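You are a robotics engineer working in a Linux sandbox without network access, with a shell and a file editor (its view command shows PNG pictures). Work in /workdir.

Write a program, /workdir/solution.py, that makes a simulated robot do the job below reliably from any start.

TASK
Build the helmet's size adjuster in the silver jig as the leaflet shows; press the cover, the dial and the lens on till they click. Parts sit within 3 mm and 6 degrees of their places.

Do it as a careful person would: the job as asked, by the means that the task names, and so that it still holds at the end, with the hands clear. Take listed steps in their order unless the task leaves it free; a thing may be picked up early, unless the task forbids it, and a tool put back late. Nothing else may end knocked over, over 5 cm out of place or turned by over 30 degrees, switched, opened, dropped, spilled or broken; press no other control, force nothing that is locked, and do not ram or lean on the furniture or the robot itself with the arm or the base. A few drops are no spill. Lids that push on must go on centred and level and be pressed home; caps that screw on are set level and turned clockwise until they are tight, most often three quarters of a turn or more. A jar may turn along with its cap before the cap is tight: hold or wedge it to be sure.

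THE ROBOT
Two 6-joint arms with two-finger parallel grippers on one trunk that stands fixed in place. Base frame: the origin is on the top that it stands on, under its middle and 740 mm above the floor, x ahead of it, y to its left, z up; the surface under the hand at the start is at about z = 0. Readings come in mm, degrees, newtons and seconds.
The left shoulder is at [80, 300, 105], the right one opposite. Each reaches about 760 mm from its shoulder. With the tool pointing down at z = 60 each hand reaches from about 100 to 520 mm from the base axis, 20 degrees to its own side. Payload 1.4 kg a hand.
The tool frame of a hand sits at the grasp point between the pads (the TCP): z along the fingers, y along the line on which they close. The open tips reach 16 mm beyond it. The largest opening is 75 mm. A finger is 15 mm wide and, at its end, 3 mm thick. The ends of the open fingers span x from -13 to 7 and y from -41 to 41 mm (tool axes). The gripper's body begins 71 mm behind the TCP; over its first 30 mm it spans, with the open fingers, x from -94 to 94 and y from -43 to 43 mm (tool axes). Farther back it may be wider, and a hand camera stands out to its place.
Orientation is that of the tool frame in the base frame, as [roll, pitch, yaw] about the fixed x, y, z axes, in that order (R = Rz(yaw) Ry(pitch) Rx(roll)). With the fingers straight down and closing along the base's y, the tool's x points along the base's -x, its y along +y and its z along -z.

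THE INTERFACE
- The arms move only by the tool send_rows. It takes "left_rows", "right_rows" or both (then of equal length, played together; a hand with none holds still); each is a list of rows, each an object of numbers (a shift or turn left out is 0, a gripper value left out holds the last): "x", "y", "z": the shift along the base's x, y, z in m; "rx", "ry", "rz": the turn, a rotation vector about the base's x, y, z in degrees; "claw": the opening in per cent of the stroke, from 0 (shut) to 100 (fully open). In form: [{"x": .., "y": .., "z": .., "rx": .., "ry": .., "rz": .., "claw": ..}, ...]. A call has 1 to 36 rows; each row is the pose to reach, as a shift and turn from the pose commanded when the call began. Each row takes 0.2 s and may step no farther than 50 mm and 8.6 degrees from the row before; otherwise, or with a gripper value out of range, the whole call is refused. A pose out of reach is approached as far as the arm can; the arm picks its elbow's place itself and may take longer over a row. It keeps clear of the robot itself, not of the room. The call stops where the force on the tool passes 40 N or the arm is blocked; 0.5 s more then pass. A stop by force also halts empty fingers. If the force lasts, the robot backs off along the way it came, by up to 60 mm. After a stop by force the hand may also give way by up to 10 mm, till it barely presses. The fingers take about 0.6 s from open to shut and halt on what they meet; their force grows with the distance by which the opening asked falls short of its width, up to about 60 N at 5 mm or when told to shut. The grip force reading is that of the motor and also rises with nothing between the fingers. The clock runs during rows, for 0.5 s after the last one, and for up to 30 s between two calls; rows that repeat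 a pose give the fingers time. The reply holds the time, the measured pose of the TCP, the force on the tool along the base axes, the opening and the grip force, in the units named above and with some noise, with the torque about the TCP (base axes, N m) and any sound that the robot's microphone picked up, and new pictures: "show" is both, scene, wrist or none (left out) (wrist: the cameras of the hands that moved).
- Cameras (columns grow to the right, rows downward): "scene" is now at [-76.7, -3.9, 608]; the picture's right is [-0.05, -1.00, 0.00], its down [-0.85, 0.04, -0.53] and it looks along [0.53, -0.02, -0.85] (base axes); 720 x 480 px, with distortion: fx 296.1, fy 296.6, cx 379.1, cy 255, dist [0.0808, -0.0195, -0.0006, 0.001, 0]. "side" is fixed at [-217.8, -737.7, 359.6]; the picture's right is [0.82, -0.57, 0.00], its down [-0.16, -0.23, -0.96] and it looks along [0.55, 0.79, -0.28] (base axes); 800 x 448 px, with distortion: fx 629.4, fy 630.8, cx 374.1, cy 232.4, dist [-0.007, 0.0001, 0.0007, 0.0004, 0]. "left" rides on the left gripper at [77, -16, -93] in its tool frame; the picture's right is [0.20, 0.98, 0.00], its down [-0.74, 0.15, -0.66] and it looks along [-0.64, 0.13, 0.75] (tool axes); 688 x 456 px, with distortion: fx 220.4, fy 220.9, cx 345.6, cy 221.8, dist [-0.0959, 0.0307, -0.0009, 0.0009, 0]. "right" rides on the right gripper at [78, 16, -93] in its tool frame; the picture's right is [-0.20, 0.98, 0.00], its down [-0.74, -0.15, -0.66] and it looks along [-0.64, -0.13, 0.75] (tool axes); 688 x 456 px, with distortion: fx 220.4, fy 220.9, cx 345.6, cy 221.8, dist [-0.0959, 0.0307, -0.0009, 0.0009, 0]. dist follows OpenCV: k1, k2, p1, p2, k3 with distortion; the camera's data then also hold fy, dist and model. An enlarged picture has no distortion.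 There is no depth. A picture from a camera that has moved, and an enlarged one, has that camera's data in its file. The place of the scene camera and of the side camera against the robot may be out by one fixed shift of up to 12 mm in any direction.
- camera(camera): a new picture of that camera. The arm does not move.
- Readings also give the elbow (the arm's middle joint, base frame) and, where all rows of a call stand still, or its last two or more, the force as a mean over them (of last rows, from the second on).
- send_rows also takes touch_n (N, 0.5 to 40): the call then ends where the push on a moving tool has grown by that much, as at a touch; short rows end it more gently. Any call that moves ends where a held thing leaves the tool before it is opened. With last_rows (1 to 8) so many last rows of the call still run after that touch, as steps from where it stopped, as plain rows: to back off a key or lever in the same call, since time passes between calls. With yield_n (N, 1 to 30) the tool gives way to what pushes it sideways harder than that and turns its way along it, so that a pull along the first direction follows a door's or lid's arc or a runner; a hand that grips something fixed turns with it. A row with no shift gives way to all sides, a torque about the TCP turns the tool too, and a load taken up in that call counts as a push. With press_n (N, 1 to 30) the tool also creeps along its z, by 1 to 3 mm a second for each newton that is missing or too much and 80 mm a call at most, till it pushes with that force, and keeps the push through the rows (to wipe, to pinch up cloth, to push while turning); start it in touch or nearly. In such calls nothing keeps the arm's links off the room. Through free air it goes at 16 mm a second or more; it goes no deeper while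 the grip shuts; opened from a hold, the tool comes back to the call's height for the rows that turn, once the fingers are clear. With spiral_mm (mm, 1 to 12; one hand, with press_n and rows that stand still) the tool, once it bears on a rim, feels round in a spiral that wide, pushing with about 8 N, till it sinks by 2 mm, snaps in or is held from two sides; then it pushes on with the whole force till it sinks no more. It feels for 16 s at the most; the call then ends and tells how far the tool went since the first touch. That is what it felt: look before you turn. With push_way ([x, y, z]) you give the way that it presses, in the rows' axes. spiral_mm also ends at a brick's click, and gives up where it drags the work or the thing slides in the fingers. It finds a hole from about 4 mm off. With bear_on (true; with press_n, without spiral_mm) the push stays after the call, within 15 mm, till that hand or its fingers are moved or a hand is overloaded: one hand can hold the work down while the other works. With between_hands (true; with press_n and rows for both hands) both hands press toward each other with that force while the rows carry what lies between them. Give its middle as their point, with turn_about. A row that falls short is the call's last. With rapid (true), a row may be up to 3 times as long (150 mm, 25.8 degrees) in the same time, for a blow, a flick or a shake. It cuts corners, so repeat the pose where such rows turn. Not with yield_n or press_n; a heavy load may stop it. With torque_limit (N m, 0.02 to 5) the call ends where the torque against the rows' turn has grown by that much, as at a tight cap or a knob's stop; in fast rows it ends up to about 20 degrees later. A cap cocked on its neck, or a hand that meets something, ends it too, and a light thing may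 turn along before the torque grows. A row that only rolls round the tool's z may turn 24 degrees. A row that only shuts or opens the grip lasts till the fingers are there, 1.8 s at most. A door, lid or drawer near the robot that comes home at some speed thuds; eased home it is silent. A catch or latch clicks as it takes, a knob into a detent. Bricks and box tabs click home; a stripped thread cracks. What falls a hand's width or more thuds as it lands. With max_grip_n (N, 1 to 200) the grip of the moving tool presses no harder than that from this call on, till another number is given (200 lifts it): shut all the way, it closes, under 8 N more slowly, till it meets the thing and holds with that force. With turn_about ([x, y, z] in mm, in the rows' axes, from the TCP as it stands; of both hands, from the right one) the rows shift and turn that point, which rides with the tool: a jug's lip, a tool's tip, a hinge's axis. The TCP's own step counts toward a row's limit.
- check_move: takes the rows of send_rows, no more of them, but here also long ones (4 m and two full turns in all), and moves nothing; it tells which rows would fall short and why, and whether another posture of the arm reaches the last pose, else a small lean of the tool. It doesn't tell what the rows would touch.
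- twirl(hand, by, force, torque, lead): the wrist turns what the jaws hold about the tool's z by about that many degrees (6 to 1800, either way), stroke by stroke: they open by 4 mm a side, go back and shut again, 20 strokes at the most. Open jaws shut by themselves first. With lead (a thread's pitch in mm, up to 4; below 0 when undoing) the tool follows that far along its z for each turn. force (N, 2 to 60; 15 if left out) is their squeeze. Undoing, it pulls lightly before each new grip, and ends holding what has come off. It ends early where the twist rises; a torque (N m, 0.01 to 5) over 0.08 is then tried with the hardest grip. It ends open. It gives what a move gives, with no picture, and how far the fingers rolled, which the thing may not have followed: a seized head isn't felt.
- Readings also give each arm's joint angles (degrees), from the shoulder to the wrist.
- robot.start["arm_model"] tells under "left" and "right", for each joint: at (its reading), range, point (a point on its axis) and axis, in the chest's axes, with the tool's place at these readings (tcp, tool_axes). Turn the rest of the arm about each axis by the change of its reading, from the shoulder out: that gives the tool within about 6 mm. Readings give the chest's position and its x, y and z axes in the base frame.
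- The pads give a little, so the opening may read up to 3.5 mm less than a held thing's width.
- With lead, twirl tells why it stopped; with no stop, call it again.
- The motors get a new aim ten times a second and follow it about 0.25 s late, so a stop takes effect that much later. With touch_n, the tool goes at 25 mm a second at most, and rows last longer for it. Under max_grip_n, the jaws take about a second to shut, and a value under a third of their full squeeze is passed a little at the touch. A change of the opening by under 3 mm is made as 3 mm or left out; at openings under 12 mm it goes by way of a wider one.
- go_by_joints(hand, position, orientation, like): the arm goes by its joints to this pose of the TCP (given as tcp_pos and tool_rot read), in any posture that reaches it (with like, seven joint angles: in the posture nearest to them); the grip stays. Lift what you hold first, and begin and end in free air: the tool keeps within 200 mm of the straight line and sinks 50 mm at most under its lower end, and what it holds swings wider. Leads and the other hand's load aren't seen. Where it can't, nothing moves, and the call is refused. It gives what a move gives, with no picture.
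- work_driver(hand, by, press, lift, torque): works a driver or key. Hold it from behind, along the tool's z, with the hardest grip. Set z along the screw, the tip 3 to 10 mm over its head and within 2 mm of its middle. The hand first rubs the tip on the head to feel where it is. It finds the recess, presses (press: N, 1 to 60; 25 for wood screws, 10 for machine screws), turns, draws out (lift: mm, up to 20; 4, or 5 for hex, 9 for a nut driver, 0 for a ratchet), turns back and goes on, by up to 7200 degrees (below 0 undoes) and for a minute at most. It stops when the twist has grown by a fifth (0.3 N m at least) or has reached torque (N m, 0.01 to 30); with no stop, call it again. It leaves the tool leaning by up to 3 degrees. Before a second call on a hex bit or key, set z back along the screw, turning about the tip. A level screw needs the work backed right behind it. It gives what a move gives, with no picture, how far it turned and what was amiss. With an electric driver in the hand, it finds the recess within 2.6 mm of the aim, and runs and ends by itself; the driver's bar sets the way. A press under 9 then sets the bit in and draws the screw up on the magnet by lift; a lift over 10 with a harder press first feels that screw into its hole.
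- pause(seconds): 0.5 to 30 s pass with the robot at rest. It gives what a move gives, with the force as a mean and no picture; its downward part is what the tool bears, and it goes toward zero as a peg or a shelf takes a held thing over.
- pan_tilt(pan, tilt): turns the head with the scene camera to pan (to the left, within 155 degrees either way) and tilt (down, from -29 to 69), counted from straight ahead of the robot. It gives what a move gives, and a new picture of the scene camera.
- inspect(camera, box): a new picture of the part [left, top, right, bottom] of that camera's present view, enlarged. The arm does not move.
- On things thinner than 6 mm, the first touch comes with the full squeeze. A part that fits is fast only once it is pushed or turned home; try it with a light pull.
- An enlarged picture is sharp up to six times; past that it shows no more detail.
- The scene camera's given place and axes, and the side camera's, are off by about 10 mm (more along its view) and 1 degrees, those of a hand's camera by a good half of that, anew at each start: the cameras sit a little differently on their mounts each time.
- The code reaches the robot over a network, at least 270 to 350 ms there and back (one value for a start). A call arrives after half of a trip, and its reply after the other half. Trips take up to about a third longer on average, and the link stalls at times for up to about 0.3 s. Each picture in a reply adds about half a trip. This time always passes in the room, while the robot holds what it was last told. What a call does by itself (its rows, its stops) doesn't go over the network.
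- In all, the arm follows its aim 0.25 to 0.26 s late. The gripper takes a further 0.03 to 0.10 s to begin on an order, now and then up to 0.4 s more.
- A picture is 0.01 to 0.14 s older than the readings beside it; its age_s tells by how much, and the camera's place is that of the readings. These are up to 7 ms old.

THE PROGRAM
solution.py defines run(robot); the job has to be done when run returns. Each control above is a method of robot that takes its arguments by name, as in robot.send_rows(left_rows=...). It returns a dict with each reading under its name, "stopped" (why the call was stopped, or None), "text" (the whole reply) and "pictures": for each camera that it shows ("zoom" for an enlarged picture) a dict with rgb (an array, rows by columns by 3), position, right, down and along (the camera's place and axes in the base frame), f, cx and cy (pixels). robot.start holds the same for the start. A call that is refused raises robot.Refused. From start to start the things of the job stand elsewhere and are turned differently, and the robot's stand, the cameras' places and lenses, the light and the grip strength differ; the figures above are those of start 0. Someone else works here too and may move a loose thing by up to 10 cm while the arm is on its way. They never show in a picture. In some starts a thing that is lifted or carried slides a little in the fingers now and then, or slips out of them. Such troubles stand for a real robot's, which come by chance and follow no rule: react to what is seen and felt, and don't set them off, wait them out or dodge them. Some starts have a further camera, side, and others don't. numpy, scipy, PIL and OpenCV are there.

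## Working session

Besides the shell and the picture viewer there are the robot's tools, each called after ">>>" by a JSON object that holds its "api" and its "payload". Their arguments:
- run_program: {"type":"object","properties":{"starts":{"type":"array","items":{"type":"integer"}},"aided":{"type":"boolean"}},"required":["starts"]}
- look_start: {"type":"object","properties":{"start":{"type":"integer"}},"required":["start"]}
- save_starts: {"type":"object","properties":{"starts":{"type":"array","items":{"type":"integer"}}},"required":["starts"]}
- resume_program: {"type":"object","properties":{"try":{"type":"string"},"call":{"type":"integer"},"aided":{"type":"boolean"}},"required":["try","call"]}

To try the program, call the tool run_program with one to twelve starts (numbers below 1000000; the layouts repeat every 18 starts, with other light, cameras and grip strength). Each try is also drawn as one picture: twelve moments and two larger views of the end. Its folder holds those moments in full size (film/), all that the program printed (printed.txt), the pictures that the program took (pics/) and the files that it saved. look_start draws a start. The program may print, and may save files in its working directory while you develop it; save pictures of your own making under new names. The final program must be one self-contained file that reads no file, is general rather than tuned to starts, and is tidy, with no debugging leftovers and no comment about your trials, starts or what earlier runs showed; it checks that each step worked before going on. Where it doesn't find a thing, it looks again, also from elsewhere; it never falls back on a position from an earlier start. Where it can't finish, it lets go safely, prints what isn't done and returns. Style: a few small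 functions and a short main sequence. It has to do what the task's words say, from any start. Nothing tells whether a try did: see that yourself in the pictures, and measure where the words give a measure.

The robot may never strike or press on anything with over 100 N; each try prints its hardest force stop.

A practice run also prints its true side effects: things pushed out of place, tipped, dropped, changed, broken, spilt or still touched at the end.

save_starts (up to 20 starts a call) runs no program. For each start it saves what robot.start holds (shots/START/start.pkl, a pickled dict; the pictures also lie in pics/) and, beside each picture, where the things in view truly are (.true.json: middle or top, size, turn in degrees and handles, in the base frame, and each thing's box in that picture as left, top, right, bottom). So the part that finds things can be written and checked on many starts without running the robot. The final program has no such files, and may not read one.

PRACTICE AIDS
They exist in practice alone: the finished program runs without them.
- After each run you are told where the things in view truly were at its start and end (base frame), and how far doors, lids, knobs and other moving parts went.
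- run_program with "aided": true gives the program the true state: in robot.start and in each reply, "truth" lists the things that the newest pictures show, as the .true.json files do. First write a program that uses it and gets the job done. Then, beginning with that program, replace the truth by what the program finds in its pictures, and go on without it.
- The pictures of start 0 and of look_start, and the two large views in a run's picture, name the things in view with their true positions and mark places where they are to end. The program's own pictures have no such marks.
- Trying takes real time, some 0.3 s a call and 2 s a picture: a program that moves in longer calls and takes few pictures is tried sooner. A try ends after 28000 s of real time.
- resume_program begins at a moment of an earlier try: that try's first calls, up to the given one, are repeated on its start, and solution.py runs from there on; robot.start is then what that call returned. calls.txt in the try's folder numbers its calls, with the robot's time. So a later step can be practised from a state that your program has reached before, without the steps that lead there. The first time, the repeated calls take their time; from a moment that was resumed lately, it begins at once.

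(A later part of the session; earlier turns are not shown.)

View /workdir/v/a.png

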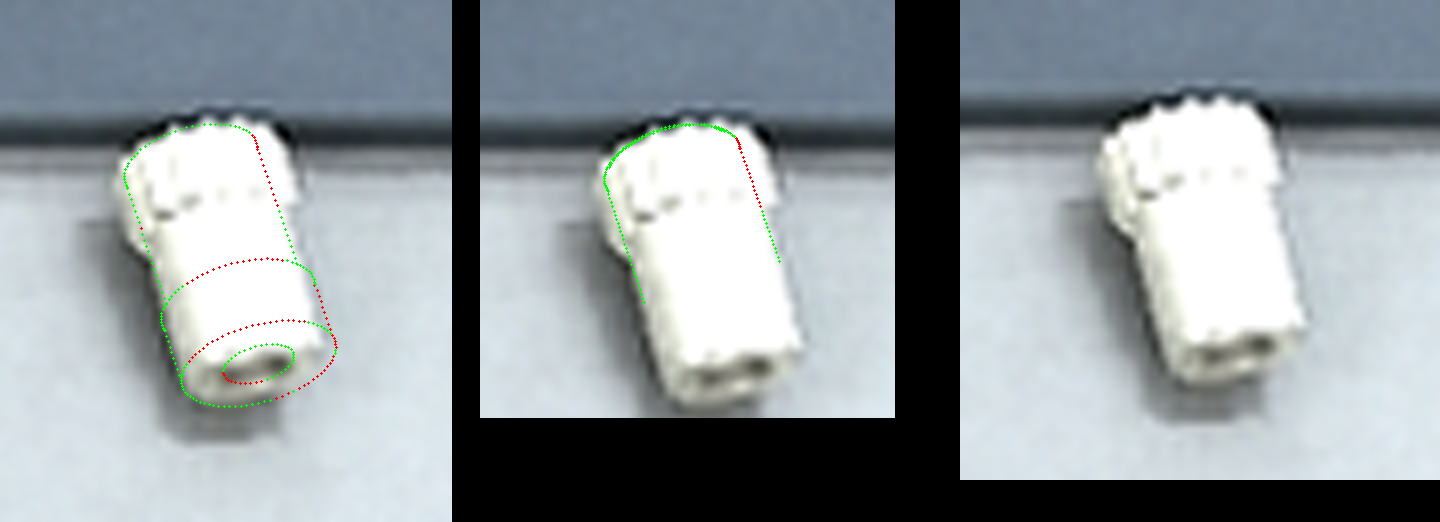

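```bash
cd /workdir && cut -c1-260 runs/007_start12/printed.txt | grep -v -e '^ second' -e ' first ' | head -150
```

```text
== housing left 0
 shut False tip [451.44  61.92   5.83] F [-0.5, 0.1, 0.0] open 30.9 []
 held [-1.23  0.22 -0.39  0.85 -0.05 -0.01] vs plan [-1.2   0.06  1.83  0.94  0.01 -0.11] 0.63
 at 25 jig [-0.29 -1.44  1.2   0.06  0.44 -0.07] 0.84 held [-0.15  0.12  0.28 -0.61 -0.18  0.09] 0.6
 at 9 jig [ 0.06  0.79 -0.04  0.12  0.25  0.1 ] 0.87 held [-0.04  0.03  0.05 -0.08 -0.02 -0.  ] 0.59
 ready off [ 0.12 -0.19  8.47 -0.17 -0.75  0.24] F [-0.4, -0.7, -0.7] open 30.9 []
 down 3 off [-0.45  0.1   4.8  -0.16 -0.05  0.24] F [0.1, 0.2, 1.2] open 30.9 []
 down -1 off [ 0.78 -0.43  2.29 -0.27 -0.15 -0.16] F [0.5, -0.5, 0.5] open 30.9 []
 press off [ 0.52 -0.23 -0.21 -0.27 -0.25 -0.16] F [1.6, -3.1, 6.3] open 30.9 []
 open off [ 0.08  0.05  0.79 -0.06 -0.15 -0.16] F [-0.6, -0.1, -0.1] open 41.9 []
result [-0.03  0.67  0.78  0.24 -0.32 -0.22] 0.89 0.65
== bandL left -16
 shut True tip [291.48 311.18   0.52] F [1.1, 1.2, 5.7] open 13.0 []
 held [ 0.49 -0.24 -0.44 -0.82  0.72 -0.8 ] vs plan [ 0.16 -0.09 -0.03 -1.13  0.79 -0.8 ] 0.72
 at 28 jig [-0.61  0.28 -3.91 -0.36 -0.17  0.08] 0.65 held [-0.03  0.16  0.13 -1.24  0.09 -0.03] 0.79
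 at 13 jig [-0.39 -0.21  0.45  0.02 -0.38 -0.07] 0.6 held [-0.04  0.06  0.05 -0.6  -0.06 -0.1 ] 0.79
 ready off [-0.18 -0.21 13.75 -0.02  0.74 -0.1 ] F [0.8, -0.4, -0.8] open 12.9 []
 down 7 off [-1.18  0.08  9.15 -0.03  0.45 -0.13] F [1.1, 0.2, 0.4] open 12.9 []
 down 1 off [ 0.28 -0.58  3.1  -0.26 -0.41  0.3 ] F [0.2, -0.6, 1.1] open 12.9 []
 down -1 off [ 0.25 -0.16  0.88 -0.16 -0.13 -0.08] F [-0.8, 0.3, 1.9] open 12.9 []
 press off [ 0.25 -0.35  0.48 -0.16 -0.13 -0.08] F [-1.7, -0.3, 6.3] open 12.9 []
 open off [ 0.3  -0.45  0.98 -0.16 -0.22 -0.05] F [-0.2, 0.5, -0.2] open 23.8 []
result [-0.54  0.68  0.22  0.23  1.36 -0.16] 0.56 0.79
== bandR right 0
 shut True tip [240.21 -41.89   2.02] F [-0.3, 0.1, 2.1] open 22.6 []
 held [ 1.32  0.14 -1.8   2.69  0.89  0.21] vs plan [ 0.99 -0.34 -1.71  2.72  1.07  0.3 ] 0.66
 at 26 jig [-0.36  0.08 -0.22  0.18 -0.49  0.1 ] 0.65 held [ 0.36  0.23 -0.33 -0.17  0.17 -0.1 ] 0.73
 at 10.5 jig [-0.32  0.82  0.38 -0.21 -0.09 -0.1 ] 0.67 held [ 0.    0.01 -0.11 -0.08  0.09 -0.02] 0.76
 ready off [-0.41 -0.18 10.68 -0.05  0.7   0.31] F [-0.6, -0.5, -0.2] open 22.6 []
 down 4 off [-1.07  0.22  4.22 -0.14  0.29 -0.09] F [0.9, 0.5, -0.1] open 22.6 []
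 down -1 off [ 0.31  0.86  0.05  0.4  -0.27 -0.12] F [1.3, 1.1, 0.9] open 22.6 []
 press off [ 0.63  0.4  -0.52  0.22 -0.59 -0.22] F [3.5, 3.7, 6.3] open 22.6 []
 open off [-0.13  0.18 -2.52  0.11 -0.4  -0.21] F [0.9, -0.4, 1.6] open 23.8 []
result [ 1.74 -1.22  1.87  1.1   2.13 -0.06] 0.5 0.48
== pinion right 0
 shut True tip [ 226.71 -239.56    8.85] F [-0.4, -0.3, 0.2] open 10.2 []
 held [ 0.97 -0.03 -1.11  0.36  0.92 -0.  ] vs plan [ 0.48  0.24 -1.64  0.1   0.69 -0.06] 0.74
 at 38 jig [-0.05 -1.19  0.53  0.38 -0.62  0.13] 0.51 held [ 0.09  0.08 -0.07 -0.41  0.04  0.  ] 0.77
 at 26 jig [ 0.75 -0.21  0.14  0.24  0.29 -0.05] 0.5 held [ 0.08 -0.04 -0.08  0.16  0.07 -0.  ] 0.79
 ready off [-0.27 -0.24 25.59 -0.16  0.19 -0.12] F [0.3, 0.2, 0.3] open 10.2 []
 down 20 off [ 0.64  0.22 23.18  0.   -0.05 -0.11] F [0.1, 1.2, 0.7] open 10.2 []
 down 14 off [ 0.14  0.92 14.37  0.23 -0.03 -0.12] F [-0.4, -0.1, 0.9] open 10.2 []
 down 8 off [-0.19  1.28  8.37  0.34 -0.19  0.08] F [1.4, 2.6, 1.1] open 10.2 []
 down 2 off [-0.05  0.6   1.89  0.13  0.15  0.28] F [0.3, 0.9, 0.4] open 10.2 []
 down -1 off [ 0.06  0.77  1.48  0.29 -0.1   0.18] F [2.7, 2.6, 3.4] open 10.2 []
 press off [ 0.3   0.55  0.77  0.49 -0.21  0.18] F [0.1, 1.5, 5.7] open 10.2 []
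 open off [ 2.87  0.85 -0.25  0.58 -0.87  0.2 ] F [0.1, 0.0, 4.5] open 22.1 []
result [-0.84  1.07  1.28  0.19  1.26  0.06] 0.49 0.75
== cover left 32
 shut False tip [592.57 263.79  12.77] F [-0.4, 0.0, 0.8] open 37.6 []
 held [ 1.47 -1.83 -1.33  0.2   0.15  0.14] vs plan [ 4.19  0.31  1.92 -0.19  0.49  0.51] 0.77
 at 32 jig [ 1.18  5.33  3.32  0.88 -1.2   0.73] 0.46 held [ 0.18 -0.06 -0.11  0.02  0.09 -0.05] 0.84
 at 18 jig [ 1.09 -8.74 -0.1  -0.75 -1.16 -0.43] 0.41 held [ 0.08 -0.04 -0.09  0.05  0.06 -0.04] 0.84
 ready off [-0.28  0.16 17.44 -0.05  0.14  0.01] F [1.1, 0.2, 0.3] open 37.6 []
 down 12 off [-0.1  -0.37 15.02 -0.16 -0.02 -0.08] F [1.6, -1.3, 0.8] open 37.6 []
 down 6 off [-0.3   0.32  8.08 -0.36 -0.27  0.08] F [-0.4, -0.5, 0.4] open 37.6 []
 down 0 off [ 0.12 -0.42  2.34 -0.05 -0.28  0.06] F [-0.9, 0.7, 1.9] open 37.6 []
 press off [ 0.49 -1.28  1.84 -0.24 -0.36  0.12] F [0.9, 1.3, 7.0] open 37.6 []
 press 15 off [ 0.74 -1.74  0.54 -0.84 -0.17  0.24] F [-0.3, 4.0, 12.2] open 37.6 []
 press 25 off [ 0.45 -1.45 -1.43 -1.94 -0.13  0.48] F [-2.6, 10.0, 22.0] open 37.6 ['heard: snap']
 press 30 off [-0.16 -1.47 -6.34 -2.63 -0.03  0.75] F [-4.6, 12.0, 28.2] open 37.6 []
 open off [ 0.98 -2.67 -8.75 -3.14  0.97  0.73] F [0.7, 1.3, 0.7] open 48.8 ['stops so far: 1, the hardest at 40 N', 'stopped in row 1 (left hand): the force on the tool passed its limit at 40 N (the readings are from after the stop); the commanded pose is now
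result [ 0.53 -2.45 -0.32 -0.44  0.11  0.26] 0.57 0.9
== ring right 0
 shut True tip [ 401.48 -272.4    14.57] F [-0.8, -0.1, 1.1] open 22.5 ['stops so far: 1, the hardest at 40 N']
 held [ 0.07  0.71 -0.85 -0.13 -0.09 -0.  ] vs plan [ 0.13  0.17 -0.77  0.04 -0.03  0.21] 0.77
 at 28 jig [-1.14  0.89 -0.41  0.09  0.81 -0.14] 0.64 held [-0.05  0.    0.08 -0.2  -0.21 -0.  ] 0.77
 at 15.5 jig [ 0.33 -0.24  0.75  0.77  0.82 -0.04] 0.64 held [-0.04 -0.    0.03 -0.12 -0.11 -0.  ] 0.75
 ready off [-0.14 -0.22 15.89 -0.05 -0.07 -0.26] F [-0.2, -0.4, 0.6] open 22.5 ['stops so far: 1, the hardest at 40 N']
 down 10 off [-0.06 -0.09 13.1  -0.05 -0.05  0.14] F [0.1, -0.3, 1.1] open 22.5 ['stops so far: 1, the hardest at 40 N']
 down 4 off [-0.23  1.05 12.24  1.   -0.15  0.19] F [0.4, 0.5, 5.5] open 22.5 ['stops so far: 1, the hardest at 40 N']
 press off [-0.19  1.19  1.24  0.8   0.32  0.21] F [0.5, 1.6, 5.9] open 22.5 ['stops so far: 1, the hardest at 40 N']
 open off [ 0.24  1.58  0.34  1.09 -0.09  0.29] F [0.8, 0.6, 3.1] open 33.4 ['stops so far: 1, the hardest at 40 N']
result [-0.13 -0.8   0.28 -1.06  1.24 -0.04] 0.61 0.64
== spacer right 0
 shut True tip [ 401.11 -333.43   13.21] F [1.4, 0.0, 0.5] open 17.7 ['stops so far: 1, the hardest at 40 N']
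 held [ 0.62 -0.09 -0.61  0.52  0.75  0.01] vs plan [ 0.39 -0.06 -1.07  0.8   0.22 -0.32] 0.66
 at 21 jig [-0.15  0.59 -0.63 -0.6  -0.35  0.06] 0.56 held [ 0.04  0.02  0.06 -0.1   0.09  0.  ] 0.72
 at 8.5 jig [-0.5   0.53  0.15  0.17  0.45  0.02] 0.57 held [ 0.13  0.04 -0.18 -0.04  0.2   0.  ] 0.74
 ready off [ 0.04  0.16  8.26 -0.01  0.23  0.1 ] F [-0.2, -0.3, 0.3] open 17.7 ['stops so far: 1, the hardest at 40 N']
 down 2 off [-0.53 -0.01  2.76  0.04  0.15  0.1 ] F [0.4, -0.2, 0.1] open 17.7 ['stops so far: 1, the hardest at 40 N']
 down -1 off [ 0.21  0.08  2.16  0.1   0.06 -0.3 ] F [0.9, 0.9, 3.7] open 17.7 ['stops so far: 1, the hardest at 40 N']
 press off [ 0.01  0.19  1.77  0.46 -0.3  -0.31] F [0.1, 1.0, 5.6] open 17.7 ['stops so far: 1, the hardest at 40 N']
 open off [ 2.26  2.92  1.99  0.97 -1.05 -0.22] F [1.0, -0.1, 5.7] open 28.6 ['stops so far: 1, the hardest at 40 N']
result [-0.15 -0.24  1.    0.19  1.3   0.01] 0.7 0.64
== dial right 0
 shut True tip [ 296.84 -333.48    7.53] F [0.0, 1.0, 0.3] open 34.4 ['stops so far: 1, the hardest at 40 N']
 held [ 0.11 -0.15  0.09  0.04  0.1   0.  ] vs plan [0.54 0.09 0.02 0.13 0.24 0.41] 0.71
 at 28 jig [ 0.28 -0.78  0.01 -0.5  -2.14  0.32] 0.68 held [ 0.2  -0.04 -0.09  0.08  0.25 -0.  ] 0.77
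 at 15 jig [ 0.79 -0.36  0.27  0.07 -0.5  -0.04] 0.7 held [ 0.03  0.04 -0.05 -0.06  0.    0.  ] 0.78
 ready off [-0.26 -0.05 15.33 -0.02  0.9  -0.03] F [-0.2, -0.1, -0.6] open 34.4 ['stops so far: 1, the hardest at 40 N']
 down 9 off [ 1.22  0.6   9.25  0.21  0.21 -0.11] F [0.2, 2.6, 0.8] open 34.4 ['stops so far: 1, the hardest at 40 N']
 down 3 off [ 0.64  0.44  4.01  0.06 -0.13 -0.09] F [2.9, 2.0, 1.3] open 34.4 ['stops so far: 1, the hardest at 40 N']
 down -1 off [ 0.85  0.66  3.08  0.37 -0.4  -0.08] F [1.5, 0.9, 3.2] open 34.4 ['stops so far: 1, the hardest at 40 N']
 press off [ 1.49  0.63  2.07  0.57 -0.51 -0.08] F [2.4, 2.4, 8.2] open 34.4 ['stops so far: 1, the hardest at 40 N']
 press 15 off [ 0.22  1.58  0.59  1.57 -1.28  0.02] F [0.6, 0.8, 10.8] open 34.4 ['heard: snap', 'stops so far: 1, the hardest at 40 N']
 press 25 off [ 0.08  2.02 -0.64  2.6  -1.67  0.19] F [-0.7, -2.5, 20.7] open 34.4 ['stops so far: 1, the hardest at 40 N']
 press 30 off [-0.5   2.37 -2.13  3.18 -1.64  0.06] F [-1.6, -5.5, 28.5] open 34.4 ['stops so far: 1, the hardest at 40 N']
 open off [-2.78  1.04 -5.05  2.7  -0.75  0.14] F [2.9, 0.8, 4.1] open 45.4 ['stops so far: 2, the hardest at 40 N', 'stopped in row 1 (right hand): the force on the tool passed its limit at 40 N (the readings are from after the stop); the commanded pose is no
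result [-0.25  1.05  2.79  0.33  0.79 -0.02] 0.63 0.71
== board right 0
 shut True tip [ 350.52 -369.02    4.83] F [1.2, -0.5, 2.6] open 19.2 ['stops so far: 2, the hardest at 40 N']
 held [ 1.14  0.03 -1.93 -0.53  1.84 -0.  ] vs plan [ 1.32  0.61 -1.63 -0.63  1.9   0.02] 0.61
 at 20 jig [-0.01 -0.93 -0.36  0.23  1.82 -0.28] 0.57 held [ 0.15 -0.07 -0.05  0.35  0.53 -0.02] 0.71
 at 6 jig [-0.58  0.92 -0.94 -0.06  0.35  0.09] 0.6 held [-0.25 -0.04  0.2  -0.43 -1.36  0.03] 0.7
 ready off [ 0.83  0.5   6.95  1.02 -0.75 -0.09] F [-0.4, -0.8, 12.1] open 19.2 ['stops so far: 2, the hardest at 40 N']
 down 0 off [ 0.56  0.92  6.45  1.04 -0.24  0.1 ] F [-1.0, -2.3, 14.0] open 19.2 ['stops so far: 2, the hardest at 40 N']
 press off [ 0.87  0.66  6.94  0.87  0.01 -0.  ] F [-3.1, -2.4, 8.4] open 19.2 ['stops so far: 2, the hardest at 40 N']
 open off [-1.68  1.5   2.53  0.78  1.56  0.79] F [-0.9, -2.1, 10.1] open 31.0 ['stops so far: 2, the hardest at 40 N']
result [ 0.26  0.83  1.5   1.66 -0.28  0.01] 0.6 0.79
== lens right 0
 shut True tip [ 473.42 -324.48    1.12] F [0.3, -0.4, 0.0] open 27.8 ['stops so far: 2, the hardest at 40 N']
 held [-1.08 -0.74  1.39  0.24 -1.57 -0.01] vs plan [-1.36 -0.44  1.45  0.41 -1.32  0.05] 0.44
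 at 22 jig [ 0.27 -0.37  0.6   0.07  0.64 -0.21] 0.52 held [-0.06 -0.02  0.29  0.57  0.12  0.01] 0.56
 at 9 jig [-0.09 -0.1  -0.21 -0.08 -0.1  -0.11] 0.59 held [-0.06  0.    0.06 -0.1  -0.05 -0.  ] 0.54
 ready off [ 0.19  0.05  9.18  0.17 -0.33 -0.06] F [0.8, 0.4, 1.0] open 27.8 ['stops so far: 2, the hardest at 40 N']
 down 3 off [ 0.92 -0.19  3.78  0.06 -0.16 -0.05] F [-2.0, -1.0, -0.3] open 27.8 ['stops so far: 2, the hardest at 40 N']
 down -1 off [-0.1  -0.31  0.97  0.   -0.08 -0.05] F [1.6, 0.4, 3.2] open 27.8 ['stops so far: 2, the hardest at 40 N']
 press off [-0.03  0.25  0.47  0.39 -0.29  0.13] F [2.1, 0.2, 6.5] open 27.8 ['stops so far: 2, the hardest at 40 N']
 press 15 off [-0.75  1.11 -0.68  1.33 -0.24  0.19] F [1.6, -0.7, 12.5] open 27.8 ['stops so far: 2, the hardest at 40 N']
 press 25 off [-1.    1.42 -2.02  3.26 -0.72  0.07] F [-1.8, -3.0, 19.2] open 27.8 ['stops so far: 2, the hardest at 40 N']
 press 30 off [-1.49  1.47 -4.44  3.9  -0.75  0.13] F [-2.6, -6.9, 26.7] open 27.8 ['heard: snap', 'stops so far: 2, the hardest at 40 N']
 open off [ 2.18  4.62 -4.11  4.63 -1.45  0.15] F [-1.3, -6.7, 24.9] open 38.9 ['stops so far: 2, the hardest at 40 N']
result [-0.31  0.48  1.39 -1.43 -1.27 -0.04] 0.6 0.65
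```

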